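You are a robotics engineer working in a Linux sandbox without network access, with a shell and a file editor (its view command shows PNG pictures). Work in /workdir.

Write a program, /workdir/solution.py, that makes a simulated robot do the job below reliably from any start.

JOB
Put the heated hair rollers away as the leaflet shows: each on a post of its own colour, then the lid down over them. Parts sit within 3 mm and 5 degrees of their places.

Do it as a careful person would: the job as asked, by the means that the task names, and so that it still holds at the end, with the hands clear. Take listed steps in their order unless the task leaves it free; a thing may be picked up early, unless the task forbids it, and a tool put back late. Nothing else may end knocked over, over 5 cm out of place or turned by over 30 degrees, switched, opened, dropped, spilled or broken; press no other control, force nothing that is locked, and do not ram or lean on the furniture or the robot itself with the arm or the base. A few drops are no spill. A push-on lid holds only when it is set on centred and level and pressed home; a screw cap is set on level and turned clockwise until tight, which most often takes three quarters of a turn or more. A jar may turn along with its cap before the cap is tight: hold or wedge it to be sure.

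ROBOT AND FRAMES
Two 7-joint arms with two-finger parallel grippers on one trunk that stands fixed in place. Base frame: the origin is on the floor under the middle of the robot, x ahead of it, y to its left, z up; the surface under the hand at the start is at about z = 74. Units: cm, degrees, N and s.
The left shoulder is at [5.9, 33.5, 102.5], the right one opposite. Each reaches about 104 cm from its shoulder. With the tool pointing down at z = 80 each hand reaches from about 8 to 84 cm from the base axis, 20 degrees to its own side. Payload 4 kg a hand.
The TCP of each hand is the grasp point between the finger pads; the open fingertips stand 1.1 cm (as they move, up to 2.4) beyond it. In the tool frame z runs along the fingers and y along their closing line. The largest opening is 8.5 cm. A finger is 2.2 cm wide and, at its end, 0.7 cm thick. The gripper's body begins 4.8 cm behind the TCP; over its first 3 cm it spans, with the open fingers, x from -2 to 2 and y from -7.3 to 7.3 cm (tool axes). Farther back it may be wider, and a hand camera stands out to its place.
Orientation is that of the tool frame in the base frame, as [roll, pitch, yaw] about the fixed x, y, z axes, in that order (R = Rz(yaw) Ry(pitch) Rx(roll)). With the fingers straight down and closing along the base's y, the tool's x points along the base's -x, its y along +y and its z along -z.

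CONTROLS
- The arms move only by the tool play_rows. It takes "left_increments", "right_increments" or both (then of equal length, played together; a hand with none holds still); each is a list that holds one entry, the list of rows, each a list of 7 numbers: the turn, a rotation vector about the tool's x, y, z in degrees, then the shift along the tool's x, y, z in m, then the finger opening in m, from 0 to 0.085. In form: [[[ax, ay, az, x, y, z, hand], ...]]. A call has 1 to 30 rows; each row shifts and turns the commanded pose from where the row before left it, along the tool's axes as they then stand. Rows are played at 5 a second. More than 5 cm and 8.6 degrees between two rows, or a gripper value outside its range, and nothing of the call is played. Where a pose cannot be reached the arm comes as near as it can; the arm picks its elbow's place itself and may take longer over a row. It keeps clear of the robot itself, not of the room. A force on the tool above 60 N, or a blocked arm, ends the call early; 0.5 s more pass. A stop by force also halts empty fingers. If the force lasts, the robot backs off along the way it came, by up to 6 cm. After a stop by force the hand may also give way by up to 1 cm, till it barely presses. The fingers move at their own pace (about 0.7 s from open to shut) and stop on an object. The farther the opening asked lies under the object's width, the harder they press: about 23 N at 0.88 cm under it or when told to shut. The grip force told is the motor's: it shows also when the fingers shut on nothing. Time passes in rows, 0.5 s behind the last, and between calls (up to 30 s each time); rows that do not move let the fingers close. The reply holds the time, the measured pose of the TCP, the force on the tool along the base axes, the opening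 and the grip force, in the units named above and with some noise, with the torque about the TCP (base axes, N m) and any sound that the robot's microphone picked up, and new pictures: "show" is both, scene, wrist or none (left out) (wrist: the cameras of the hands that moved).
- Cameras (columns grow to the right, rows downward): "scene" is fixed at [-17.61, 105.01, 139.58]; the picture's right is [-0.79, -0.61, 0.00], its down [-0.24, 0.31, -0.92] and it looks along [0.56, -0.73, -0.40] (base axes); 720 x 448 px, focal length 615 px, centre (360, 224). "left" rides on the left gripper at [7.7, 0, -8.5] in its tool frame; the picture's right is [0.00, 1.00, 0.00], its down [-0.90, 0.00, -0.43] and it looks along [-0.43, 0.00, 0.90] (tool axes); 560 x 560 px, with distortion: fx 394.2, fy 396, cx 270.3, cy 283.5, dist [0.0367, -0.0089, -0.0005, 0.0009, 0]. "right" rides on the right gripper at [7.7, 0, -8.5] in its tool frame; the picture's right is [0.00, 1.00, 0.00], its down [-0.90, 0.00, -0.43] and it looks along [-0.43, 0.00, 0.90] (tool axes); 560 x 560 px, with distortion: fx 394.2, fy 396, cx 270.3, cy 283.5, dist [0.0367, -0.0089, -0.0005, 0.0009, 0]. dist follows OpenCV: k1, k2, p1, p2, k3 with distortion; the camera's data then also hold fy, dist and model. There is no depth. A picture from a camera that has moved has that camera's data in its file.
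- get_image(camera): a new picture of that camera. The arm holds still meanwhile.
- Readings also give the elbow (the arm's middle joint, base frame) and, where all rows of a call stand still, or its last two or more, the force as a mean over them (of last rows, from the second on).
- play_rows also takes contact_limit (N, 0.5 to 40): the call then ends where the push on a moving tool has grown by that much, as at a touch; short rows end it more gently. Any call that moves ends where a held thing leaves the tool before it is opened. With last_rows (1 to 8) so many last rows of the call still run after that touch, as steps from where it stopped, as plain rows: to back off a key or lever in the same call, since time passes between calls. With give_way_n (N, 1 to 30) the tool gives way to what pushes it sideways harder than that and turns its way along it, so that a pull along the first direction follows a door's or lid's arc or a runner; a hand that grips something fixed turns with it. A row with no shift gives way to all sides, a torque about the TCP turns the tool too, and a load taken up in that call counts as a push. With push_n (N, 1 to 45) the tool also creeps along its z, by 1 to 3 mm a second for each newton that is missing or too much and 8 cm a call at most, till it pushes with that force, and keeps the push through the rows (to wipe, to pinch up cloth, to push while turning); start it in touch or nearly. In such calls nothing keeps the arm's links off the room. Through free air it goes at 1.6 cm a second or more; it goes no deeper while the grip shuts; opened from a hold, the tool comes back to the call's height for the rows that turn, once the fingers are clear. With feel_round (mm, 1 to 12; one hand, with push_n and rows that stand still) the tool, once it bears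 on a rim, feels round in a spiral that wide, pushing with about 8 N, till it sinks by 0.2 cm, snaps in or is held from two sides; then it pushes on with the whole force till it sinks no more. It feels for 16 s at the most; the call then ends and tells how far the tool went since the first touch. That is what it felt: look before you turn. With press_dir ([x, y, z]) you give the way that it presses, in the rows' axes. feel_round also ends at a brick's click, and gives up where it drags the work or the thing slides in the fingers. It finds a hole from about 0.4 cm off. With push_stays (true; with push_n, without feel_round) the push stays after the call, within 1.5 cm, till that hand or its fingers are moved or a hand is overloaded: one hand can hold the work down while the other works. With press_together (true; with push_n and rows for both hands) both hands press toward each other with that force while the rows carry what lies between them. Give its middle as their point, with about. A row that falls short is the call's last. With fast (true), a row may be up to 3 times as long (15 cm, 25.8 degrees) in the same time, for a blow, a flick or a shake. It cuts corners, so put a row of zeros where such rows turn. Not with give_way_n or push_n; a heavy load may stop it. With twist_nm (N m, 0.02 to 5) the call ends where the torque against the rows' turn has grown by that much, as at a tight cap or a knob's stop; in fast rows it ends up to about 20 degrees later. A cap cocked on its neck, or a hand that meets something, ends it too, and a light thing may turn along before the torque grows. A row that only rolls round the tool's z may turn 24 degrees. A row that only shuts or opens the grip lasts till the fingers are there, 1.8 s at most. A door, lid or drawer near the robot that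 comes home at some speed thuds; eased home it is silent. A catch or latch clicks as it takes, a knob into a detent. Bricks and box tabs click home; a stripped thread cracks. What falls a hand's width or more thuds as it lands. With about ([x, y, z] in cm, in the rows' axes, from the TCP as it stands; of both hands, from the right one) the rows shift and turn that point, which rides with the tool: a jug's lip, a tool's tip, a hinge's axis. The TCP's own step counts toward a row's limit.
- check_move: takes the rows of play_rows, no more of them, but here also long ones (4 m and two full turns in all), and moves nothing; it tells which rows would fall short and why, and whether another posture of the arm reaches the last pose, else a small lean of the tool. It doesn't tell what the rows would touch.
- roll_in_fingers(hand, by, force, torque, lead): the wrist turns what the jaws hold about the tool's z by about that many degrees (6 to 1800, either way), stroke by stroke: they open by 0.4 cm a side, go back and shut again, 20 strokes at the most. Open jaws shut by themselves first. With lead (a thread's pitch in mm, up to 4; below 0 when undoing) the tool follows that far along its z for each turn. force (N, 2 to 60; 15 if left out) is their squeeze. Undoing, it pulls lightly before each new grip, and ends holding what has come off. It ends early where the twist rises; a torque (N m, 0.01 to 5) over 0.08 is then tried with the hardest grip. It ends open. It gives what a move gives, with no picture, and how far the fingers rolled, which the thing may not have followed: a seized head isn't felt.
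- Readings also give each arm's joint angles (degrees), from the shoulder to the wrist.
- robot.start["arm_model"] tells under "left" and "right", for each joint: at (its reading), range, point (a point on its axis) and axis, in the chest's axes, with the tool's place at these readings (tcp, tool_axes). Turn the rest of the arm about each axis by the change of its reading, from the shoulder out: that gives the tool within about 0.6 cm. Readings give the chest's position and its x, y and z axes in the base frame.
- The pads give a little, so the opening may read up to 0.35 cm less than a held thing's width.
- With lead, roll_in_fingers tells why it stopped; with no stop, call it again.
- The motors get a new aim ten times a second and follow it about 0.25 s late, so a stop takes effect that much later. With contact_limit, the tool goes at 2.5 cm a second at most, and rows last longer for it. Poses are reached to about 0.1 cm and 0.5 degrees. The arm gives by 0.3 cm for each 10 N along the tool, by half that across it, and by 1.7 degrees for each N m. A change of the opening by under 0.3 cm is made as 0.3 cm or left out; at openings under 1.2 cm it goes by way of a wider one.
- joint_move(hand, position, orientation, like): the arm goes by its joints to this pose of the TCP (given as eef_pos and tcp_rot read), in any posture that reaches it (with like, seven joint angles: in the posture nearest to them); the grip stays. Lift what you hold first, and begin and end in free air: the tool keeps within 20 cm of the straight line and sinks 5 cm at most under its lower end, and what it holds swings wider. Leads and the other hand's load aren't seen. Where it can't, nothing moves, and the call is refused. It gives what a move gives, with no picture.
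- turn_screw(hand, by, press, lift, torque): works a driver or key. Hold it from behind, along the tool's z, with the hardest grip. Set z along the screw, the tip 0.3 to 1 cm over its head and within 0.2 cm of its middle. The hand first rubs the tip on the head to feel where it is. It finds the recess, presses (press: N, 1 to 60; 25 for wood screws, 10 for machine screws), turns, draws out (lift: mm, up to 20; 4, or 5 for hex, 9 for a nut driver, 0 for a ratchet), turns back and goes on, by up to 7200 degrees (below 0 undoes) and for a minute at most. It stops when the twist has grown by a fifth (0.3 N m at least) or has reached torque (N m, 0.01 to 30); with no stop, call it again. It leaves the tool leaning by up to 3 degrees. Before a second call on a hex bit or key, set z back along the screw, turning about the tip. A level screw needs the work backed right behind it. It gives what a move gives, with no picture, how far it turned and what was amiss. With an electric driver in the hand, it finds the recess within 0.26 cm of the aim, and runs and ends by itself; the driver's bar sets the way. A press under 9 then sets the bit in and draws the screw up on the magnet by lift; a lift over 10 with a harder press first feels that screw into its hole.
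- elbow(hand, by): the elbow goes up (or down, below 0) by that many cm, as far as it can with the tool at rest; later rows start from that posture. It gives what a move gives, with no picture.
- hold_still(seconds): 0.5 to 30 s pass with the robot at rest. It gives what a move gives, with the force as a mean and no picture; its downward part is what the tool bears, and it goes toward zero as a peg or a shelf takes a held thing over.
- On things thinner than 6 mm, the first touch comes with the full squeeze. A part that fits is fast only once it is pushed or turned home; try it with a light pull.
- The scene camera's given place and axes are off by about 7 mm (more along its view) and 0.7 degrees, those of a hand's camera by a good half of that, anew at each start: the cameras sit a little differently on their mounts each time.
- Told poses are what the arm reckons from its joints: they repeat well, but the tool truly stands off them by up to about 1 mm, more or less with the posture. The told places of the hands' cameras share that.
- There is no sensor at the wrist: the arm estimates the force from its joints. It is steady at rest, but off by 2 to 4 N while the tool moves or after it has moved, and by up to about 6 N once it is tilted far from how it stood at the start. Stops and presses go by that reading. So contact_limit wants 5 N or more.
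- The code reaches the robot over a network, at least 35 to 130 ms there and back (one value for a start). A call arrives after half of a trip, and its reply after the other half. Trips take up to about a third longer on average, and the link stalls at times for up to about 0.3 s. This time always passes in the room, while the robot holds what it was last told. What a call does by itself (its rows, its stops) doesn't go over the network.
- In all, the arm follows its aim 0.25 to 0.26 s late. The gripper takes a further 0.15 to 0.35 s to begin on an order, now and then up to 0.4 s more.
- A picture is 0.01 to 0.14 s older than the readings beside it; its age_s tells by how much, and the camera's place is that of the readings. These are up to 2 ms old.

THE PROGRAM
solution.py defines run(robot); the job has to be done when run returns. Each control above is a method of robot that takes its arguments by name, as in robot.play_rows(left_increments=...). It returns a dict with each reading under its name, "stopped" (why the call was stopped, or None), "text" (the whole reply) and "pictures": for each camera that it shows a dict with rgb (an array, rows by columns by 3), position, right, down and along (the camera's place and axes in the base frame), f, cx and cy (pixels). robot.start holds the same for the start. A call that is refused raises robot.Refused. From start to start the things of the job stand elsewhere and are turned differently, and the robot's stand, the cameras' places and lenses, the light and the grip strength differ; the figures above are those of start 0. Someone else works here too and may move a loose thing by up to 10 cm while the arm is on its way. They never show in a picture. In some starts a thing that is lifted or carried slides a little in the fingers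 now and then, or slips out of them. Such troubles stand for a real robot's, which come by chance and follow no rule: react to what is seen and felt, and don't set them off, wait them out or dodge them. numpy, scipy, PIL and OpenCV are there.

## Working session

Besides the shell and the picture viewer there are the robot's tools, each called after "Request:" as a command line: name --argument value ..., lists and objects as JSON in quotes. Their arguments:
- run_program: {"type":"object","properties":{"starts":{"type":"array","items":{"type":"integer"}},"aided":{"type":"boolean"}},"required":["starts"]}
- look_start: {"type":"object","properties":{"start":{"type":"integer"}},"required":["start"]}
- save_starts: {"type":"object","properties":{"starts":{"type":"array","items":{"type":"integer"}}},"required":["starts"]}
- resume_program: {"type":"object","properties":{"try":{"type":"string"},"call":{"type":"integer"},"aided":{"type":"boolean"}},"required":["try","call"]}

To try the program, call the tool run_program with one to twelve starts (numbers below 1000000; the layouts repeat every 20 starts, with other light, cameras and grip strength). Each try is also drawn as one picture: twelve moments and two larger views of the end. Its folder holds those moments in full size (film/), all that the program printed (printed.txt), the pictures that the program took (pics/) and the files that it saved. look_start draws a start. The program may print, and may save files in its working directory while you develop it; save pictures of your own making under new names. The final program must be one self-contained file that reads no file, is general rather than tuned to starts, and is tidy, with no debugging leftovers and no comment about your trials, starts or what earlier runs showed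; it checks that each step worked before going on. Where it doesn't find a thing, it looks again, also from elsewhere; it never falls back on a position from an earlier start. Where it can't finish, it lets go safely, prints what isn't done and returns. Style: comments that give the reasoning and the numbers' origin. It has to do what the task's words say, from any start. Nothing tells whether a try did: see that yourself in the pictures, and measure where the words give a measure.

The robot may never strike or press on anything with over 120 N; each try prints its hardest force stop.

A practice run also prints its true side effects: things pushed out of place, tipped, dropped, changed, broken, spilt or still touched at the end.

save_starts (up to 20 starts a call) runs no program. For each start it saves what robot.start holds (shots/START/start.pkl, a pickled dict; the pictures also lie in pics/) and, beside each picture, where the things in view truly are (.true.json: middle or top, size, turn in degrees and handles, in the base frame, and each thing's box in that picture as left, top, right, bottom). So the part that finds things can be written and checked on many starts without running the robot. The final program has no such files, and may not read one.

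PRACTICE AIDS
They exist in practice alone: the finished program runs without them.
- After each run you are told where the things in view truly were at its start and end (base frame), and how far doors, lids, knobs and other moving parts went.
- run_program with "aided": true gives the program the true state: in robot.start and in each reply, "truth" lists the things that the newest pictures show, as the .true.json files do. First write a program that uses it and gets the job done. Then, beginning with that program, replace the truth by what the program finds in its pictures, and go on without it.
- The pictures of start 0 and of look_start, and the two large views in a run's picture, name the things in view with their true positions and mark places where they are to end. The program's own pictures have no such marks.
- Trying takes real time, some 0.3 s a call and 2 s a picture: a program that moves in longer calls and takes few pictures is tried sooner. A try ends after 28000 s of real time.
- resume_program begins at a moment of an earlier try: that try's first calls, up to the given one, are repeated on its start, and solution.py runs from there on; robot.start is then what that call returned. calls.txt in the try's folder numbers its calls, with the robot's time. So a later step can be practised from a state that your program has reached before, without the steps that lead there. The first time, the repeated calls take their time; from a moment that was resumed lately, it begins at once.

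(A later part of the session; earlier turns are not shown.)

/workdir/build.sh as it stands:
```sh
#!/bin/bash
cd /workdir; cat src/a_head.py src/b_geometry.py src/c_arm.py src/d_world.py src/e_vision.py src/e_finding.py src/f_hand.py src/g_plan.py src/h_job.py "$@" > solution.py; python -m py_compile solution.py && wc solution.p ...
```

Request:
run_program --starts '[41,44]' --aided true

```text
start 41: the program crashed; ended at 3 s after 1 calls; force stops 0; side effects: none; picture: runs/007_start41/film.png
truly, at the start (base frame, cm): roller heater middle [61.8, 20.8, 79.4], turned -85.0 degrees; large purple roller middle [43.7, 9.1, 77.1], turned 7.0 degrees; large purple roller middle [47.1, -25.0, 75.9], turned 172.0 degrees; large purple roller middle [64.1, -24.9, 75.9], turned 177.0 degrees; large purple roller middle [78.7, 13.9, 78.1], turned 173.0 degrees; medium pink roller middle [50.9, -10.9, 78.1], turned 68.0 degrees; medium pink roller middle [48.0, 18.2, 78.1], turned 35.0 degrees; medium pink roller middle [79.2, -12.2, 78.1], turned -102.0 degrees; medium pink roller middle [67.9, -11.5, 78.1], turned -124.0 degrees; small teal roller middle [50.9, -4.2, 78.1], turned 151.0 degrees; small teal roller middle [50.2, 1.4, 78.1], turned -134.0 degrees; small teal roller middle [78.0, -18.5, 78.1], turned -94.0 degrees; small teal roller middle [76.8, 19.6, 78.1], turned -158.0 degrees; small teal roller middle [58.8, 3.1, 78.1], turned 107.0 degrees; clear roller lid middle [62.5, 49.3, 80.3], turned 133.0 degrees; roller board middle [64.0, 15.0, 74.5], turned -90.0 degrees
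truly, at the end (base frame, cm): roller heater middle [61.8, 20.8, 79.4], turned -85.0 degrees; large purple roller middle [43.7, 9.1, 77.1], turned 7.0 degrees; large purple roller middle [47.1, -25.0, 75.9], turned 172.0 degrees; large purple roller middle [64.1, -24.9, 75.9], turned 177.0 degrees; large purple roller middle [78.7, 13.9, 78.1], turned 173.0 degrees; medium pink roller middle [50.9, -10.9, 78.1], turned 68.0 degrees; medium pink roller middle [48.0, 18.2, 78.1], turned 35.0 degrees; medium pink roller middle [79.2, -12.2, 78.1], turned -102.0 degrees; medium pink roller middle [67.9, -11.5, 78.1], turned -124.0 degrees; small teal roller middle [50.9, -4.2, 78.1], turned 151.0 degrees; small teal roller middle [50.2, 1.4, 78.1], turned -134.0 degrees; small teal roller middle [78.0, -18.5, 78.1], turned -94.0 degrees; small teal roller middle [76.8, 19.6, 78.1], turned -158.0 degrees; small teal roller middle [58.8, 3.1, 78.1], turned 107.0 degrees; clear roller lid middle [62.5, 49.3, 80.3], turned 133.0 degrees; roller board middle [64.0, 15.0, 74.5], turned -90.0 degrees
e = job.work()
  File "solution.py", line 1616, in work
    self.find_room()
    ~~~~~~~~~~~~~~^^
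  File "solution.py", line 1395, in find_room
    hand.read(self.robot.elbow(hand=hand.name, by=10))
              ~~~~~~~~~~~~~~~~^^^^^^^^^^^^^^^^^^^^^^^
  File "solution.py", line 1675, in f
    log(f"  c{s.n} {r['time']:6.1f} {n[:5]} {h[0]} n={len(k.get(h+'_increments',[[]])[0])} {k.get('contact_limit','')}",r[h+'_eef_pos'],r[h+'_tcp_rot'],'F',r[h+'_wrist_force'],'w',r[h+'_opening'],np.round(r[h+'_joint angles']).astype(int),extra or '')
    ~~~^^^^^^^^^^^^^^^^^^^^^^^^^^^^^^^^^^^^^^^^^^^^^^^^^^^^^^^^^^^^^^^^^^^^^^^^^^^^^^^^^^^^^^^^^^^^^^^^^^^^^^^^^^^^^^^^^^^^^^^^^^^^^^^^^^^^^^^^^^^^^^^^^^^^^^^^^^^^^^^^^^^^^^^^^^^^^^^^^^^^^^^^^^^^^^^^^^^^^^^^^^^^^^^^^^^^^^^^^^^^^^^^^^^^^^^^^^^^^^^^^^^^
  File "solution.py", line 1660, in log
    def log(*a): print(*a,file=LOG,flush=True)
                 ~~~~~^^^^^^^^^^^^^^^^^^^^^^^^
TypeError: print() got an unexpected keyword argument 'file'

During handling of the above exception, another exception occurred:

Traceback (most recent call last):
  File "solution.py", line 1724, in run
    except Exception: print(traceback.format_exc())
                      ~~~~~^^^^^^^^^^^^^^^^^^^^^^^^
  File "solution.py", line 1662, in print
    def print(*a): _print(f"[{ST['t']:.0f}]",*a);log('PRINT',*a)
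                                                 ~~~^^^^^^^^^^^^
  File "solution.py", line 1660, in log
    def log(*a): print(*a,file=LOG,flush=True)
                 ~~~~~^^^^^^^^^^^^^^^^^^^^^^^^
TypeError: print() got an unexpected keyword argument 'file'

During handling of the above exception, another exception occurred:

Traceback (most recent call last):
  File "solution.py", line 1726, in run
    print(f'cpu {time.process_time()-t0:.0f} views {len(SH)}');pickle.dump(SH,open('shots.pkl','wb'))
    ~~~~~^^^^^^^^^^^^^^^^^^^^^^^^^^^^^^^^^^^^^^^^^^^^^^^^^^^^^
  File "solution.py", line 1662, in print
    def print(*a): _print(f"[{ST['t']:.0f}]",*a);log('PRINT',*a)
                                                 ~~~^^^^^^^^^^^^
  File "solution.py", line 1660, in log
    def log(*a): print(*a,file=LOG,flush=True)
                 ~~~~~^^^^^^^^^^^^^^^^^^^^^^^^
TypeError: print() got an unexpected keyword argument 'file'

start 44: the program crashed; ended at 3 s after 1 calls; force stops 0; side effects: none; picture: runs/007_start44/film.png
truly, at the start (base frame, cm): roller heater middle [58.5, 10.0, 79.4], turned -90.0 degrees; large purple roller middle [45.0, 6.1, 77.1], turned 66.0 degrees; large purple roller middle [48.2, -18.6, 78.1], turned 169.0 degrees; large purple roller middle [64.9, -15.9, 78.1], turned 162.0 degrees; large purple roller middle [73.5, -2.8, 78.1], turned -179.0 degrees; medium pink roller middle [50.2, -24.4, 78.1], turned 35.0 degrees; medium pink roller middle [44.0, -7.2, 77.1], turned 46.0 degrees; medium pink roller middle [76.3, -24.2, 78.1], turned 164.0 degrees; medium pink roller middle [70.8, -23.3, 78.1], turned 66.0 degrees; small teal roller middle [42.1, -2.1, 77.1], turned 64.0 degrees; small teal roller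 middle [57.5, -23.2, 78.1], turned -117.0 degrees; small teal roller middle [58.8, -16.3, 78.1], turned 28.0 degrees; small teal roller middle [78.8, 18.6, 78.1], turned -36.0 degrees; small teal roller middle [76.2, -15.5, 78.1], turned 141.0 degrees; clear roller lid middle [58.3, 39.9, 80.3], turned 88.0 degrees; roller board middle [64.0, 10.0, 74.5], turned -90.0 degrees
truly, at the end (base frame, cm): roller heater middle [58.5, 10.0, 79.4], turned -90.0 degrees; large purple roller middle [45.0, 6.1, 77.1], turned 66.0 degrees; large purple roller middle [48.2, -18.6, 78.1], turned 169.0 degrees; large purple roller middle [64.9, -15.9, 78.1], turned 162.0 degrees; large purple roller middle [73.5, -2.8, 78.1], turned -179.0 degrees; medium pink roller middle [50.2, -24.4, 78.1], turned 35.0 degrees; medium pink roller middle [44.0, -7.2, 77.1], turned 46.0 degrees; medium pink roller middle [76.3, -24.2, 78.1], turned 164.0 degrees; medium pink roller middle [70.8, -23.3, 78.1], turned 66.0 degrees; small teal roller middle [42.1, -2.1, 77.1], turned 64.0 degrees; small teal roller middle [57.5, -23.2, 78.1], turned -117.0 degrees; small teal roller middle [58.8, -16.3, 78.1], turned 28.0 degrees; small teal roller middle [78.8, 18.6, 78.1], turned -36.0 degrees; small teal roller middle [76.2, -15.5, 78.1], turned 141.0 degrees; clear roller lid middle [58.3, 39.9, 80.3], turned 88.0 degrees; roller board middle [64.0, 10.0, 74.5], turned -90.0 degrees
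e = job.work()
  File "solution.py", line 1616, in work
    self.find_room()
    ~~~~~~~~~~~~~~^^
  File "solution.py", line 1395, in find_room
    hand.read(self.robot.elbow(hand=hand.name, by=10))
              ~~~~~~~~~~~~~~~~^^^^^^^^^^^^^^^^^^^^^^^
  File "solution.py", line 1675, in f
    log(f"  c{s.n} {r['time']:6.1f} {n[:5]} {h[0]} n={len(k.get(h+'_increments',[[]])[0])} {k.get('contact_limit','')}",r[h+'_eef_pos'],r[h+'_tcp_rot'],'F',r[h+'_wrist_force'],'w',r[h+'_opening'],np.round(r[h+'_joint angles']).astype(int),extra or '')
    ~~~^^^^^^^^^^^^^^^^^^^^^^^^^^^^^^^^^^^^^^^^^^^^^^^^^^^^^^^^^^^^^^^^^^^^^^^^^^^^^^^^^^^^^^^^^^^^^^^^^^^^^^^^^^^^^^^^^^^^^^^^^^^^^^^^^^^^^^^^^^^^^^^^^^^^^^^^^^^^^^^^^^^^^^^^^^^^^^^^^^^^^^^^^^^^^^^^^^^^^^^^^^^^^^^^^^^^^^^^^^^^^^^^^^^^^^^^^^^^^^^^^^^^
  File "solution.py", line 1660, in log
    def log(*a): print(*a,file=LOG,flush=True)
                 ~~~~~^^^^^^^^^^^^^^^^^^^^^^^^
TypeError: print() got an unexpected keyword argument 'file'

During handling of the above exception, another exception occurred:

Traceback (most recent call last):
  File "solution.py", line 1724, in run
    except Exception: print(traceback.format_exc())
                      ~~~~~^^^^^^^^^^^^^^^^^^^^^^^^
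  File "solution.py", line 1662, in print
    def print(*a): _print(f"[{ST['t']:.0f}]",*a);log('PRINT',*a)
                                                 ~~~^^^^^^^^^^^^
  File "solution.py", line 1660, in log
    def log(*a): print(*a,file=LOG,flush=True)
                 ~~~~~^^^^^^^^^^^^^^^^^^^^^^^^
TypeError: print() got an unexpected keyword argument 'file'

During handling of the above exception, another exception occurred:

Traceback (most recent call last):
  File "solution.py", line 1726, in run
    print(f'cpu {time.process_time()-t0:.0f} views {len(SH)}');pickle.dump(SH,open('shots.pkl','wb'))
    ~~~~~^^^^^^^^^^^^^^^^^^^^^^^^^^^^^^^^^^^^^^^^^^^^^^^^^^^^^
  File "solution.py", line 1662, in print
    def print(*a): _print(f"[{ST['t']:.0f}]",*a);log('PRINT',*a)
                                                 ~~~^^^^^^^^^^^^
  File "solution.py", line 1660, in log
    def log(*a): print(*a,file=LOG,flush=True)
                 ~~~~~^^^^^^^^^^^^^^^^^^^^^^^^
TypeError: print() got an unexpected keyword argument 'file'
```

```bash
cd /workdir; sed -i 's/^def log(\*a): print(/def log(*a): _print(/' dev/spy.py; ./build.sh dev/spy.py
```

```text
 1726 11170 90378 solution.py
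```

Request:
run_program --starts '[41,44]' --aided true

```text
start 41: the program ran to its end; ended at 926 s after 523 calls; force stops 0; side effects: none; picture: runs/008_start41/film.png
truly, at the start (base frame, cm): roller heater middle [61.8, 20.8, 79.4], turned -85.0 degrees; large purple roller middle [43.7, 9.1, 77.1], turned 7.0 degrees; large purple roller middle [47.1, -25.0, 75.9], turned 172.0 degrees; large purple roller middle [64.1, -24.9, 75.9], turned 177.0 degrees; large purple roller middle [78.7, 13.9, 78.1], turned 173.0 degrees; medium pink roller middle [50.9, -10.9, 78.1], turned 68.0 degrees; medium pink roller middle [48.0, 18.2, 78.1], turned 35.0 degrees; medium pink roller middle [79.2, -12.2, 78.1], turned -102.0 degrees; medium pink roller middle [67.9, -11.5, 78.1], turned -124.0 degrees; small teal roller middle [50.9, -4.2, 78.1], turned 151.0 degrees; small teal roller middle [50.2, 1.4, 78.1], turned -134.0 degrees; small teal roller middle [78.0, -18.5, 78.1], turned -94.0 degrees; small teal roller middle [76.8, 19.6, 78.1], turned -158.0 degrees; small teal roller middle [58.8, 3.1, 78.1], turned 107.0 degrees; clear roller lid middle [62.5, 49.3, 80.3], turned 133.0 degrees; roller board middle [64.0, 15.0, 74.5], turned -90.0 degrees
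truly, at the end (base frame, cm): roller heater middle [61.8, 20.8, 79.4], turned -85.0 degrees; large purple roller middle [66.1, 29.4, 82.3], turned 56.0 degrees; large purple roller middle [67.0, 18.5, 82.3], turned 17.0 degrees; large purple roller middle [66.6, 24.0, 82.3], turned 163.0 degrees; large purple roller middle [67.4, 13.0, 82.3], turned 147.0 degrees; medium pink roller middle [61.6, 18.0, 82.3], turned 162.0 degrees; medium pink roller middle [62.0, 12.6, 82.3], turned 41.0 degrees; medium pink roller middle [60.7, 29.1, 82.3], turned -113.0 degrees; medium pink roller middle [61.2, 23.5, 82.3], turned -176.0 degrees; small teal roller middle [56.6, 20.4, 82.3], turned 157.0 degrees; small teal roller middle [57.3, 11.6, 82.3], turned -129.0 degrees; small teal roller middle [56.8, 16.0, 82.3], turned -46.0 degrees; small teal roller middle [56.2, 24.8, 82.3], turned -64.0 degrees; small teal roller middle [55.8, 29.2, 82.3], turned -173.0 degrees; clear roller lid middle [61.9, 20.7, 83.7], turned 95.0 degrees
[449] the purple roller has left the fingers; planning anew
[807] FEEL
[926] Done: all rollers are on their posts and the lid is down.
[926] cpu 93 views 114

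start 44: the program ran to its end; ended at 600 s after 381 calls; force stops 0; side effects: none; picture: runs/008_start44/film.png
truly, at the start (base frame, cm): roller heater middle [58.5, 10.0, 79.4], turned -90.0 degrees; large purple roller middle [45.0, 6.1, 77.1], turned 66.0 degrees; large purple roller middle [48.2, -18.6, 78.1], turned 169.0 degrees; large purple roller middle [64.9, -15.9, 78.1], turned 162.0 degrees; large purple roller middle [73.5, -2.8, 78.1], turned -179.0 degrees; medium pink roller middle [50.2, -24.4, 78.1], turned 35.0 degrees; medium pink roller middle [44.0, -7.2, 77.1], turned 46.0 degrees; medium pink roller middle [76.3, -24.2, 78.1], turned 164.0 degrees; medium pink roller middle [70.8, -23.3, 78.1], turned 66.0 degrees; small teal roller middle [42.1, -2.1, 77.1], turned 64.0 degrees; small teal roller middle [57.5, -23.2, 78.1], turned -117.0 degrees; small teal roller middle [58.8, -16.3, 78.1], turned 28.0 degrees; small teal roller middle [78.8, 18.6, 78.1], turned -36.0 degrees; small teal roller middle [76.2, -15.5, 78.1], turned 141.0 degrees; clear roller lid middle [58.3, 39.9, 80.3], turned 88.0 degrees; roller board middle [64.0, 10.0, 74.5], turned -90.0 degrees
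truly, at the end (base frame, cm): roller heater middle [58.5, 10.0, 79.4], turned -90.0 degrees; large purple roller middle [63.5, 18.2, 82.3], turned 98.0 degrees; large purple roller middle [63.5, 1.7, 82.3], turned 154.0 degrees; large purple roller middle [63.5, 7.2, 82.3], turned 151.0 degrees; large purple roller middle [63.5, 12.7, 82.3], turned -164.0 degrees; medium pink roller middle [58.1, 1.8, 82.3], turned -10.0 degrees; medium pink roller middle [58.1, 18.3, 82.3], turned 136.0 degrees; medium pink roller middle [58.1, 7.3, 82.3], turned 162.0 degrees; medium pink roller middle [58.1, 12.7, 82.3], turned 111.0 degrees; small teal roller middle [53.2, 18.9, 82.3], turned 94.0 degrees; small teal roller middle [53.2, 10.0, 82.3], turned -90.0 degrees; small teal roller middle [53.2, 1.2, 82.3], turned 43.0 degrees; small teal roller middle [53.2, 5.7, 82.3], turned -110.0 degrees; small teal roller middle [53.2, 14.4, 82.3], turned -128.0 degrees; clear roller lid middle [58.6, 9.9, 83.7], turned 90.0 degrees
[177] what was to be gripped is not seen where it was; planning anew
[600] Done: all rollers are on their posts and the lid is down.
[600] cpu 55 views 87
```

```bash
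cd /workdir; grep -v "^  c" runs/008_start41/log.txt | sed -E "s/np\.float64//g; s/array//g; s/'NEW' \[\]//; s/NEW \[\]//; s/GONE \[\]//; s/ +/ /g; s/heater \(.*\) +$//" | cut -c1-260 | head -150
```

```text
view 0 work left cpu 2.2 ['heater', 'lid'] posts [] rollers 3 missing 10 heater (([61.71, 20.76, 75.07]), 4.9) NEW ['pu[78.6 13.9 78.1]e0.7', 'pi[47.8 18.1 78.1]e1.0', 'te[76.7 19.6 78.1]e0.8'] 
view 1 work right cpu 1.1 ['heater'] posts [] rollers 10 missing 0 heater (([61.75, 21.04, 75.04]), 4.3) NEW ['pu[43.4 9.4 77.1]e1.0', 'puL[ 46.7 -24.9 75.9]e0.2', 'puL[ 63.7 -24.9 75.9]e0.0', 'pi[ 67.6 -11.5 78.1]e0.8', 'pi[ 78.8 -12.2 78.1]e0.6', 'pi[ 50.6 -
view 2 find_room left cpu 0.4 ['heater', 'lid'] posts [] rollers 6 missing 0 
view 3 find_room right cpu 0.4 ['heater'] posts [] rollers 11 missing 0 
view 4 look_at left cpu 0.4 ['heater'] posts [] rollers 3 missing 0 
view 5 look_at left cpu 0.4 ['heater', 'lid'] posts [] rollers 4 missing 0 
view 6 look_at left cpu 0.4 ['heater'] posts [] rollers 4 missing 0 
view 7 look_at left cpu 0.4 ['heater'] posts [] rollers 7 missing 0 
view 8 look_at right cpu 0.3 ['heater'] posts [] rollers 3 missing 0 
view 9 look_at right cpu 0.5 ['heater'] posts [] rollers 8 missing 0 
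view 10 look_at right cpu 0.3 ['heater'] posts [] rollers 4 missing 0 
view 11 look_at right cpu 0.3 ['heater', 'lid'] posts [] rollers 3 missing 0 
calibrate 0.14112787596464216 [0, 1, 2, 3, 4, 5, 6, 7, 8, 9, 10, 11] [(([0.05, 0.13, 0.1 ]), ([-0.05, 0.08, 0.14])), (([ 0.04, -0. , 0.2 ]), ([-0.34, -0.1 , -0.31]))] [61.83 20.89 75. ] [63.5 15.5 74. ] ((-5.149999999999999), (37.15))
view 0 work left cpu 1.2 ['heater', 'lid'] posts [] rollers 3 missing 10 heater (([61.88, 20.86, 75.04]), 4.7) NEW ['pu[78.8 14. 78.1]e0.7', 'pi[47.9 18.2 78.1]e1.0', 'te[76.8 19.7 78.1]e0.8'] 
view 1 work right cpu 1.0 ['heater'] posts [] rollers 10 missing 0 heater (([61.86, 20.95, 75.01]), 4.6) NEW ['pu[43.6 9.2 77.1]e1.0', 'puL[ 64.1 -24.9 75.9]e0.0', 'puL[ 47. -24.9 75.9]e0.2', 'pi[ 50.9 -10.9 78.1]e1.0', 'pi[ 79.2 -12.1 78.1]e0.6', 'pi[ 67.9 -1
view 2 find_room left cpu 0.4 ['heater', 'lid'] posts [] rollers 6 missing 0 
view 3 find_room right cpu 0.5 ['heater'] posts [] rollers 11 missing 0 
view 4 look_at left cpu 0.3 ['heater'] posts [] rollers 3 missing 0 
view 5 look_at left cpu 0.4 ['heater', 'lid'] posts [] rollers 4 missing 0 
view 6 look_at left cpu 0.4 ['heater'] posts [] rollers 4 missing 0 
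view 7 look_at left cpu 0.4 ['heater'] posts [] rollers 7 missing 0 
view 8 look_at right cpu 0.3 ['heater'] posts [] rollers 3 missing 0 
view 9 look_at right cpu 0.5 ['heater'] posts [] rollers 9 missing 0 
view 10 look_at right cpu 0.3 ['heater'] posts [] rollers 4 missing 0 
view 11 look_at right cpu 0.4 ['heater', 'lid'] posts [] rollers 3 missing 0 
inspect purple [ 64.08 -24.87 75.88] False 0.0
 -> 0.0
inspect purple [ 64.08 -24.87 75.88] False 0.0
view 12 look_at right cpu 0.2 [] posts [] rollers 4 missing 0 
 -> 1.0
== purple [43.61 9.21 77.1 ] up proof 3.9 left ('post', 'stand') side 0 cost 0.5
view 13 take left cpu 0.3 ['heater'] posts [] rollers 3 missing 0 
view 14 take left cpu 0.2 [] posts [] rollers 2 missing 0 
taken [43.59 9.14 77.11] err[-0.11 0.04 0.01] tilt 0
held: slid [ 0. -0.03 0.07] swung 0.6 err[-0.04 -0.03 0.01] tilt 0
view 15 lower left cpu 0.2 ['heater'] posts [] rollers 1 missing 1 
held: slid [-0.04 0. 0.09] swung 0.7 err[-0.12 -0.01 0.06] tilt 0
view 16 lower left cpu 0.2 ['heater'] posts [] rollers 0 missing 1 
short -0.01
view 17 onto_post left cpu 0.3 ['heater'] posts [3] rollers 1 missing 0 
== purple [78.73 13.96 78.13] up proof 5.9 left ('post', 'stand') side 15 cost 4.5
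view 18 take left cpu 0.2 ['heater'] posts [] rollers 2 missing 0 
view 19 take left cpu 0.2 [] posts [] rollers 1 missing 0 
taken [78.61 13.88 78.13] err[-0.09 -0.02 0.03] tilt 0
held: slid [ 0.03 -0.07 -0.07] swung 1.1 err[-0.08 -0.03 -0.02] tilt 0
view 20 lower left cpu 0.2 ['heater'] posts [] rollers 2 missing 1 
held: slid [ 0.05 -0.1 -0.1 ] swung 1.7 err[-0.02 -0.09 0. ] tilt 1
view 21 lower left cpu 0.2 ['heater'] posts [] rollers 2 missing 1 
short -0.11
view 22 onto_post left cpu 0.3 ['heater'] posts [0] rollers 2 missing 0 
== purple [ 64.13 -24.82 75.87] lying -92 proof 1.0 right ('lay',) side -90 cost 14.1
view 23 take right cpu 0.1 [] posts [] rollers 1 missing 0 
view 24 take right cpu 0.1 [] posts [] rollers 1 missing 0 
taken [ 64.09 -24.99 75.83] err[-0.01 -0.09 -0.07] tilt 90
held: slid [-0.04 0.06 0.04] swung 0.4 err[-0.14 -0.04 0.04] tilt 90
view 25 lower right cpu 0.1 [] posts [] rollers 1 missing 1 
held: slid [-0.04 0.07 0.07] swung 0.3 err[-0.08 -0.01 0.07] tilt 90
view 26 lower right cpu 0.1 [] posts [] rollers 0 missing 1 
short 0.03
view 27 onto_table right cpu 0.1 [] posts [] rollers 2 missing 0 
== purple [37.28 14.11 75.86] lying -121 proof 1.4 left ('stand', 'lay') side 65 cost 6.4
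view 28 take left cpu 0.2 [] posts [] rollers 1 missing 0 
view 29 take left cpu 0.1 [] posts [] rollers 1 missing 0 
taken [37.24 14. 75.94] err[-0.16 -0.1 0.04] tilt 90
held: slid [ 0.01 -0.04 0.02] swung 2.1 err[-0.05 0.07 0.13] tilt 2
view 30 lower left cpu 1.2 ['heater'] posts [3] rollers 8 missing 1 heater (([61.9 , 20.82, 75.03]), 4.8) NEW ['piL[ 53.6 -25.3 75.5]e0.1', 'teL[50.6 -0.6 76.2]e0.8', 'teL[61.4 -3.7 76.1]e0.1', 'teL[ 52.9 -12.4 76.1]e0.6'] GONE ['pi[ 50.8 -11.1 78.1]e2.0']
held: slid [ 0.01 -0.04 0.04] swung 2.3 err[-0.09 -0.01 0.19] tilt 0
view 31 lower left cpu 0.2 [] posts [] rollers 0 missing 1 
short 0.15
view 32 onto_table left cpu 0.3 ['heater'] posts [] rollers 2 missing 0 
inspect pink [ 53.59 -25.3 75.5 ] False 0.050786690055163064
view 33 look_at right cpu 0.4 [] posts [] rollers 1 missing 1 heater (([61.98, 20.77, 75.03]), 4.8) GONE ['piL[ 53.6 -25.3 75.5]e0.1', 'teL[ 52.9 -12.4 76.1]e0.6']
 -> 0.050786690055163064
view 34 look_at left cpu 0.1 ['lid'] posts [] rollers 1 missing 1 
view 35 look_at left cpu 0.1 [] posts [] rollers 1 missing 1 
view 36 look_at left cpu 0.1 ['lid'] posts [] rollers 1 missing 1 
view 37 look_at left cpu 0.1 ['lid'] posts [] rollers 0 missing 1 
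view 38 look_at left cpu 0.2 ['heater', 'lid'] posts [] rollers 0 missing 1 
view 39 look_at left cpu 0.3 ['heater'] posts [] rollers 2 missing 1 
view 40 look_at left cpu 0.4 ['heater'] posts [0, 3] rollers 2 missing 1 
view 41 look_at right cpu 0.3 [] posts [] rollers 5 missing 0 heater (([61.74, 20.81, 74.96]), 4.7) NEW ['pi[ 50.9 -10.8 78.1]e1.0'] GONE ['teL[50.6 -0.6 76.2]e0.8', 'teL[61.4 -3.7 76.1]e0.1']
== purple [38.63 53.28 77.11] up proof 5.4 left ('post', 'stand') side 0 cost 1.2
view 42 take left cpu 0.1 [] posts [] rollers 1 missing 0 
view 43 take left cpu 0.1 [] posts [] rollers 1 missing 0 
taken [38.79 52.86 77.16] err[-0.01 -0.14 0.06] tilt 0
held: slid [-0.02 0.01 0.02] swung 0.2 err[-0.05 -0.08 0.06] tilt 0
view 44 lower left cpu 0.2 ['heater'] posts [] rollers 1 missing 1 
held: slid [-0.02 0.02 0.07] swung 0.4 err[-0.04 -0.05 0.12] tilt 0
view 45 lower left cpu 0.2 ['heater'] posts [] rollers 1 missing 1 
short 0.03
view 46 onto_post left cpu 0.3 ['heater'] posts [2, 3] rollers 1 missing 0 
== purple [ 47.13 -24.8 75.9 ] lying -98 proof 3.5 right ('lay',) side -90 cost 14.2
view 47 take right cpu 0.1 [] posts [] rollers 1 missing 0 
view 48 take right cpu 0.1 [] posts [] rollers 1 missing 0 
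taken [ 47.02 -25.03 75.81] err[-0.08 -0.03 -0.09] tilt 90
held: slid [-0.02 0.07 0.12] swung 0.3 err[-0.07 0.02 0.04] tilt 89
view 49 lower right cpu 0.1 [] posts [] rollers 1 missing 1 
held: slid [-0.04 0.08 0.11] swung 0.2 err[-0.1 0.04 0.03] tilt 90
view 50 lower right cpu 0.1 [] posts [] rollers 0 missing 1 
short -0.01
view 51 onto_table right cpu 0.1 [] posts [] rollers 2 missing 0 
== purple [37.38 13.96 75.85] lying -121 proof 1.4 left ('stand', 'lay') side 65 cost 6.3
view 52 take left cpu 0.2 [] posts [] rollers 1 missing 0 
view 53 take left cpu 0.1 [] posts [] rollers 1 missing 0 
taken [37.39 13.91 75.92] err[-0.11 0.01 0.02] tilt 90
PRINT the purple roller has left the fingers; planning anew
view 54 look_at left cpu 0.3 ['heater'] posts [] rollers 3 missing 0 heater (([61.84, 20.93, 75.07]), 4.6) NEW ['puL[40.5 16.5 75.9]e0.3'] 
inspect purple [40.51 16.47 75.88] False 0.311884627993004
view 55 look_at left cpu 0.2 ['heater', 'lid'] posts [] rollers 2 missing 0 
 -> 1.3118846279930039
== purple [40.57 16.3 75.9 ] lying -132 proof 1.3 right ('post', 'stand', 'lay') side -45 cost 17.1
view 56 take right cpu 0.2 ['heater'] posts [] rollers 2 missing 0 
view 57 take right cpu 0.2 [] posts [] rollers 2 missing 0 
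taken [40.53 16.47 75.83] err[-0.07 0.17 -0.07] tilt 89
held: slid [0.04 0.06 0.01] swung 2.0 err[0.04 0.09 0.09] tilt 5
view 58 lower right cpu 0.2 ['heater'] posts [] rollers 1 missing 1 
held: slid [0.01 0.07 0.01] swung 0.2 err[-0.06 0.07 0.14] tilt 3
view 59 lower right cpu 0.2 ['heater'] posts [0] rollers 1 missing 1 
short 2.61
view 60 onto_post right cpu 0.4 ['heater', 'lid'] posts [0, 1, 2, 3] rollers 1 missing 0 
== pink [47.95 18.35 78.12] up proof 18.4 left ('post', 'stand') side 0 cost 1.3
view 61 take left cpu 0.2 ['heater'] posts [] rollers 1 missing 0 
view 62 take left cpu 0.2 ['heater'] posts [] rollers 1 missing 0 
taken [47.92 18.2 78.11] err[-0.08 -0. 0.01] tilt 0
held: slid [-0.04 -0.03 0. ] swung 0.4 err[-0.08 -0.03 0. ] tilt 0
view 63 lower left cpu 0.2 ['heater'] posts [] rollers 2 missing 1 
held: slid [-0.03 -0.03 0.01] swung 0.4 err[-0.07 0. 0.06] tilt 0
view 64 lower left cpu 0.2 ['heater'] posts [] rollers 2 missing 1 
short -0.06
view 65 onto_post left cpu 0.3 ['heater'] posts [4] rollers 2 missing 0 
== pink [ 67.86 -11.54 78.1 ] up proof 3.4 right ('post', 'stand') side 30 cost 3.0
view 66 take right cpu 0.2 [] posts [] rollers 4 missing 0 
view 67 take right cpu 0.2 [] posts [] rollers 3 missing 0 
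taken [ 67.81 -11.48 78.09] err[-0.09 0.02 -0.01] tilt 0
held: slid [-0.08 0.05 0.23] swung 2.6 err[-0.02 0.1 0.17] tilt 2
view 68 lower right cpu 0.3 ['heater'] posts [1, 2, 3] rollers 1 missing 1 
held: slid [0.03 0.08 0.22] swung 3.8 err[-0.03 0.17 0.12] tilt 0
view 69 lower right cpu 0.3 ['heater'] posts [1, 2, 3] rollers 1 missing 1 
short 0.10
view 70 onto_post right cpu 0.3 ['heater'] posts [0, 1, 2, 3, 4, 6] rollers 1 missing 0 
== pink [ 50.9 -10.83 78.09] up proof 1.0 right ('post', 'stand') side 15 cost 5.1
view 71 take right cpu 0.1 [] posts [] rollers 3 missing 0 
view 72 take right cpu 0.1 [] posts [] rollers 2 missing 0 
taken [ 50.94 -10.78 78.12] err[0.04 0.12 0.02] tilt 0
held: slid [-0.03 0.02 -0.01] swung 0.7 err[-0.14 0.1 0.03] tilt 0
view 73 lower right cpu 0.3 ['heater'] posts [0, 1, 2, 3, 6] rollers 1 missing 1 
held: slid [ 0.01 0.07 -0. ] swung 1.6 err[-0.08 0.14 0.03] tilt 0
view 74 lower right cpu 0.3 ['heater'] posts [0, 1, 2, 6] rollers 1 missing 1 
short -0.01
view 75 onto_post right cpu 0.3 ['heater'] posts [0, 1, 2, 3, 5, 6] rollers 1 missing 0 
```

View /workdir/runs/008_start41/film.png

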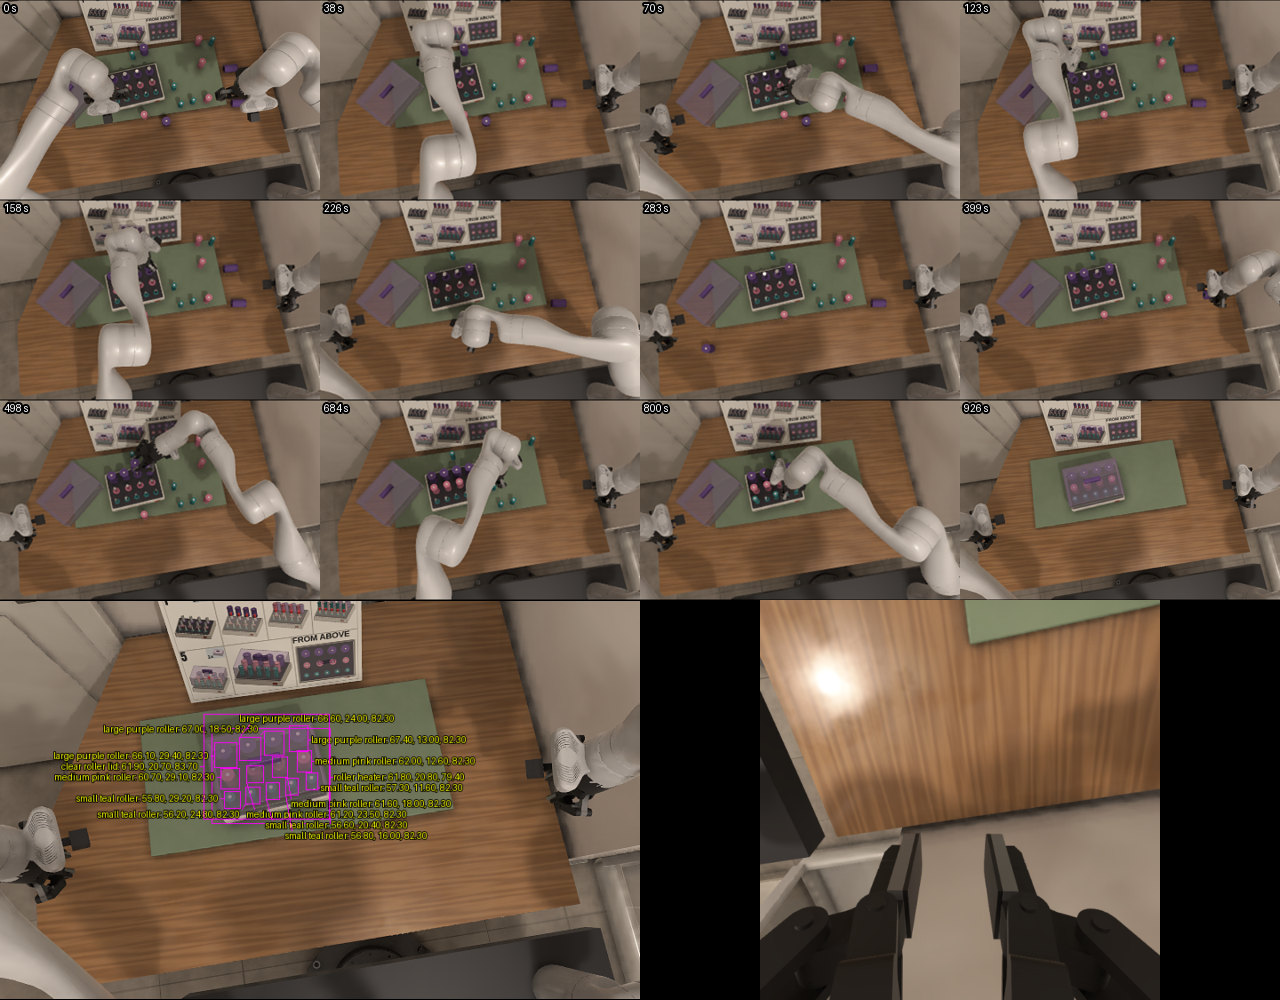

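```bash
cd /workdir; cat > lg.sh <<'E'
sed -E "s/np\.float64//g; s/array//g; s/NEW \[\]//; s/GONE \[\]//; s/ +/ /g; s/heater \(\(\(.*\) +$//; s/heater \(\(\[[^N]*NEW/NEW/; s/cpu [0-9.]+ //" | cut -c1-${1:-240}
E
grep -B12 -A6 "short 2.61" runs/008_start41/log.txt | bash lg.sh 330; echo; grep -B16 -A8 "FEEL" runs/008_start41/log.txt | bash lg.sh 420; echo; grep -B10 -A8 "PRINT what" runs/008_start44/log.txt | bash lg.sh; grep -h "^short\|^taken\|lid result" runs/008_*/log.txt | cut -c1-70 | paste - - | head -40
```

```text
view 57 take right [] posts [] rollers 2 missing 0 heater (([61.9 , 20.99, 75.07]), 4.6) 
 c268 490.1 play_ r n=2 8.0 [38.74, 14.49, 76.78] [-179.6, -45.3, 47.4] F [-2.1, -0.8, 3.3] w 5.04 [ 36 56 -33 122 -33 -49 37] 
 c269 491.9 play_ r n=1 [38.73, 14.5, 76.76] [-180.0, -45.5, 47.7] F [-0.7, -1.6, 2.2] w 3.79 [ 36 56 -33 122 -33 -50 37] 
taken [40.53 16.47 75.83] err[-0.07 0.17 -0.07] tilt 89
 c270 498.1 play_ r n=27 [67.09, 17.67, 92.8] [-179.7, 45.4, -85.1] F [-0.9, 0.3, 1.5] w 3.79 [ 29 65 16 36 -61 72 -93] 
held: slid [0.04 0.06 0.01] swung 2.0 err[0.04 0.09 0.09] tilt 5
view 58 lower right ['heater'] posts [] rollers 1 missing 1 heater (([61.87, 20.9 , 75.13]), 4.7) 
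 c273 501.7 play_ r n=1 8.0 [66.98, 17.71, 90.25] [-179.7, 42.8, -85.1] F [-1.1, 0.5, 3.3] w 3.79 [ 30 66 17 36 -59 71 -93] 
held: slid [0.01 0.07 0.01] swung 0.2 err[-0.06 0.07 0.14] tilt 3
view 59 lower right ['heater'] posts [0] rollers 1 missing 1 heater (([61.88, 20.86, 75.15]), 4.6) 
 c276 504.3 play_ r n=1 8.0 [66.96, 17.59, 90.31] [-179.1, 44.8, -84.7] F [-1.3, 1.3, 0.9] w 3.79 [ 29 66 15 39 -61 70 -90] 
 c277 506.6 play_ r n=6 8.0 [67.06, 17.48, 87.73] [-179.6, 44.9, -85.1] F [-1.0, 0.5, 1.6] w 3.79 [ 29 68 14 40 -61 68 -88] ["stopped in row 5 (right hand): the force on the tool changed by as much as was asked; the commanded pose now lies on the row's line, as far along as the tool got"]
short 2.61
 c278 507.9 play_ r n=1 [67.07, 17.48, 87.76] [-179.6, 44.9, -85.0] F [-1.0, 0.4, 2.0] w 4.4 [ 29 68 14 40 -61 68 -88] 
 c279 509.1 play_ r n=3 [67.26, 13.98, 96.22] [-179.7, 44.8, -85.1] F [-0.4, 1.1, 1.9] w 4.4 [ 26 61 15 38 -58 75 -93] 
view 60 onto_post right ['heater', 'lid'] posts [0, 1, 2, 3] rollers 1 missing 0 heater (([61.89, 20.86, 75.12]), 4.7) 
== pink [47.95 18.35 78.12] up proof 18.4 left ('post', 'stand') side 0 cost 1.3
 c282 513.5 play_ l n=1 [43.97, 54.97, 104.97] [179.9, 0.0, -80.0] F [0.0, -1.4, -1.4] w 4.2 [-53 22 -34 83 12 79 99] 
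 c283 514.4 play_ r n=1 [67.25, 14.01, 96.27] [-179.6, 44.9, -85.0] F [-0.5, 0.7, 2.3] w 4.4 [ 26 61 15 38 -58 75 -93] 

 c445 785.6 play_ r n=13 [76.33, -18.94, 91.38] [179.8, -15.1, 15.1] F [-1.5, 2.0, 2.5] w 3.51 [ 15 52 11 52 -11 62 10] 
view 96 take right [] posts [] rollers 1 missing 0 heater (([61.88, 20.82, 75.04]), 4.7) 
 c448 789.7 play_ r n=2 8.0 [76.97, -18.62, 86.48] [-179.7, -14.9, 14.6] F [-1.2, 0.5, 1.9] w 3.51 [ 15 55 10 53 -12 57 10] 
view 97 take right [] posts [] rollers 1 missing 0 heater (([61.88, 20.82, 75.04]), 4.7) 
 c451 793.8 play_ r n=2 8.0 [77.6, -18.44, 81.52] [-179.7, -15.0, 15.1] F [-1.3, 1.1, 2.2] w 3.51 [ 15 60 12 54 -14 52 12] 
 c452 795.1 play_ r n=1 [77.57, -18.44, 81.54] [179.8, -14.7, 15.2] F [-0.8, 0.5, 2.0] w 2.28 [ 16 60 12 54 -14 53 11] 
taken [ 77.93 -18.35 78.12] err[-0.07 0.15 0.02] tilt 0
 c453 799.3 play_ r n=17 [56.66, 15.64, 93.52] [180.0, -15.2, 64.4] F [1.4, 0.3, 2.1] w 2.28 [41 49 -1 52 -5 64 25] 
held: slid [-0.07 0.06 0.02] swung 0.7 err[-0.11 -0. -0.03] tilt 1
view 98 lower right ['heater'] posts [0, 1, 4, 5, 6, 10, 12] rollers 1 missing 1 heater (([61.83, 20.96, 75.09]), 4.6) 
 c456 802.8 play_ r n=1 8.0 [56.7, 15.7, 91.0] [-179.1, -14.7, 64.1] F [-0.6, 1.1, 1.4] w 2.28 [40 51 -2 54 -6 62 25] 
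held: slid [-0.05 0.05 0.02] swung 0.8 err[-0.14 -0. -0.02] tilt 0
view 99 lower right ['heater'] posts [1, 4, 5, 6, 10] rollers 0 missing 1 heater (([61.83, 20.93, 75.08]), 4.6) 
 c459 805.3 play_ r n=1 8.0 [56.62, 15.69, 90.94] [-179.5, -14.5, 64.6] F [-0.9, 1.7, 1.6] w 2.28 [40 51 -2 54 -6 62 25] 
 c460 807.0 play_ r n=6 8.0 [56.73, 15.75, 89.77] [-179.5, -14.5, 64.6] F [0.6, -0.9, 1.7] w 2.28 [40 52 -2 54 -6 61 26] ["stopped in row 3 (right hand): the force on the tool changed by as much as was asked; the commanded pose now lies on the row's line, as far along as the tool got"]
short 3.98
PRINT FEEL
 c461 819.0 play_ r n=2 [56.53, 15.66, 85.71] [179.7, -15.9, 63.5] F [0.7, 0.7, 1.0] w 2.28 [40 53 -2 61 -5 52 25] ['the right tool went since the first touch: [-0.16, -0.04, -0.03]', 'stopped in row 2 (right hand): it sank and bears again, or is held from two sides; the commanded pose is now the measured one']
 c462 820.2 play_ r n=1 [56.53, 15.66, 85.7] [179.7, -15.9, 63.5] F [0.6, 0.9, 0.9] w 2.88 [40 53 -2 61 -5 52 25] 
 c463 821.5 play_ r n=3 [55.92, 14.47, 95.56] [179.6, -15.9, 63.5] F [-1.3, 0.8, 1.6] w 2.88 [40 46 -2 56 -4 63 24] 
view 100 onto_post right ['heater'] posts [0, 1, 4, 5, 6, 9, 10, 12] rollers 1 missing 0 heater (([61.81, 20.9 , 75.07]), 4.5) 
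== teal [76.77 19.71 78.11] up proof 28.1 left ('post', 'stand') side 15 cost 9.5
 c466 825.0 play_ l n=1 [43.99, 54.98, 105.02] [-179.9, 0.0, -80.0] F [0.0, 0.1, -1.8] w 3.49 [-32 18 -2 84 1 78 110] 
 c467 825.9 play_ r n=1 [55.91, 14.5, 95.52] [179.7, -15.9, 63.5] F [-1.3, 0.4, 1.8] w 2.88 [40 46 -2 56 -4 63 24] 
 c468 829.3 joint r n=0 [43.98, -29.03, 105.08] [179.8, 0.0, 79.9] F [1.3, 0.0, 0.9] w 2.88 [ 6 10 0 94 0 75 74] 

short -0.02
 c87 164.4 play_ r n=1 [63.5, 1.37, 85.6] [-179.9, -13.5, 90.2] F [-0.8, -0.7, -1.2] w 4.37 [22 55 -7 56 -7 64 67] 
 c88 165.7 play_ r n=3 [63.54, 0.18, 95.48] [-179.9, -13.5, 90.2] F [0.8, -0.8, -1.1] w 4.37 [22 50 -7 48 -7 77 66] 
view 21 onto_post right ['heater'] posts [0] rollers 4 missing 0 heater (([58.58, 10.01, 75.05]), 0.1) 
== purple [ 64.93 -15.93 78.1 ] up proof 3.5 right ('post', 'stand') side 15 cost 1.7
 c91 169.2 play_ r n=1 [63.52, 0.19, 95.44] [-179.9, -13.5, 90.2] F [0.8, -0.7, -0.9] w 4.96 [22 50 -7 48 -7 77 66] 
 c92 171.6 play_ r n=8 [65.71, -17.37, 91.3] [179.9, -15.1, 119.9] F [0.2, -1.5, -0.1] w 4.96 [ 2 54 -15 49 -2 83 109] 
view 22 take right [] posts [] rollers 6 missing 0 heater (([58.58, 10.01, 75.05]), 0.1) 
 c95 175.7 play_ r n=2 8.0 [65.39, -16.86, 86.29] [-180.0, -15.1, 120.3] F [-0.6, -1.0, 0.4] w 4.96 [ 3 56 -13 54 -3 76 110] 
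view 23 take right [] posts [] rollers 2 missing 1 heater (([58.58, 10.01, 75.05]), 0.1) GONE ['pu[ 64.9 -16. 78.1]e4.5']
PRINT what was to be gripped is not seen where it was; planning anew
 c98 178.7 play_ r n=1 [65.39, -16.86, 86.33] [-180.0, -15.0, 120.3] F [-0.7, -1.0, 0.5] w 5.55 [ 3 56 -13 54 -3 76 110] 
 c99 180.6 play_ r n=3 [66.02, -17.97, 96.15] [-180.0, -15.0, 120.3] F [-0.2, -1.8, -1.4] w 5.55 [ 3 53 -14 42 -3 91 109] 
 c100 183.0 play_ r n=9 [66.03, -17.92, 105.99] [179.9, -0.3, 80.1] F [-1.0, 0.6, -1.5] w 5.55 [ 14 47 -1 32 1 101 66] 
view 24 look_at right [] posts [] rollers 7 missing 0 NEW ['pu[ 69.9 -18.9 78.1]e1.0'] 
== purple [ 69.94 -18.95 78.09] up proof 1.0 right ('post', 'stand') side 15 cost 2.6
 c103 186.1 play_ r n=1 [66.03, -17.92, 105.96] [180.0, -0.3, 80.2] F [-1.0, 0.6, -1.6] w 4.96 [ 14 47 -1 32 1 101 66] 
 c104 188.4 play_ r n=7 [69.96, -20.61, 91.2] [180.0, -15.2, 90.0] F [0.3, -2.0, 0.3] w 4.96 [ 0 53 -10 50 -7 76 86] 
view 25 take right [] posts [] rollers 5 missing 0 heater (([58.58, 10.01, 75.05]), 0.1) 
taken [43.59  9.14 77.11] err[-0.11  0.04  0.01] tilt 0	short -0.01
taken [78.61 13.88 78.13] err[-0.09 -0.02  0.03] tilt 0	short -0.11
taken [ 64.09 -24.99  75.83] err[-0.01 -0.09 -0.07] tilt 90	short 0.03
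taken [37.24 14.   75.94] err[-0.16 -0.1   0.04] tilt 90	short 0.15
taken [38.79 52.86 77.16] err[-0.01 -0.14  0.06] tilt 0	short 0.03
taken [ 47.02 -25.03  75.81] err[-0.08 -0.03 -0.09] tilt 90	short -0.01
taken [37.39 13.91 75.92] err[-0.11  0.01  0.02] tilt 90	taken [40.53 16.47 75.83] err[-0.07  0.17 -0.07] tilt 89
short 2.61	taken [47.92 18.2  78.11] err[-0.08 -0.    0.01] tilt 0
short -0.06	taken [ 67.81 -11.48  78.09] err[-0.09  0.02 -0.01] tilt 0
short 0.10	taken [ 50.94 -10.78  78.12] err[0.04 0.12 0.02] tilt 0
short -0.01	taken [ 79.09 -12.17  78.12] err[-0.11  0.03  0.02] tilt 0
short 0.09	taken [58.72  3.08 78.14] err[-0.08 -0.02  0.04] tilt 0
short -0.04	taken [50.17  1.41 78.12] err[-0.03  0.01  0.02] tilt 0
short -0.01	taken [50.85 -4.19 78.11] err[-0.05  0.01  0.01] tilt 0
short -0.07	taken [ 77.93 -18.35  78.12] err[-0.07  0.15  0.02] tilt 0
short 3.98	taken [76.7  19.57 78.08] err[-0.1  -0.03 -0.02] tilt 0
short -0.05	taken [62.34 49.34 75.06] err[-0.15  0.04  0.06] tilt 0
short 0.05	lid result True [-0.04 -0.04  3.4 ]
taken [45.    6.16 77.12] err[0.   0.06 0.02] tilt 0	short -0.01
taken [ 48.19 -18.65  78.1 ] err[-0.01 -0.05  0.  ] tilt 0	short -0.02
taken [ 69.94 -19.03  78.12] err[-0.06 -0.03  0.02] tilt 0	short 0.12
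taken [73.47 -2.86 78.12] err[-0.03 -0.06  0.02] tilt 0	short 0.05
taken [44.   -7.13 77.09] err[-0.    0.07 -0.01] tilt 0	short -0.09
taken [ 50.16 -24.46  78.07] err[-0.04 -0.06 -0.03] tilt 0	short -0.02
taken [ 70.77 -23.25  78.11] err[-0.03  0.05  0.01] tilt 0	short -0.03
taken [ 76.27 -24.2   78.09] err[-0.03  0.   -0.01] tilt 0	short 0.07
taken [ 58.78 -16.29  78.1 ] err[-0.02  0.01  0.  ] tilt 0	short -0.01
taken [ 57.48 -23.18  78.09] err[-0.02  0.02 -0.01] tilt 0	short -0.11
taken [42.08 -2.06 77.13] err[-0.02  0.04  0.03] tilt 0	short 0.02
taken [ 76.13 -15.5   78.12] err[-0.07  0.    0.02] tilt 0	short -0.02
taken [78.76 18.64 78.13] err[-0.04  0.04  0.03] tilt 0	short -0.01
taken [58.27 39.97 75.04] err[-0.03  0.08  0.04] tilt 0	short -0.01
lid result True [-0.07 -0.11  3.34]	
```

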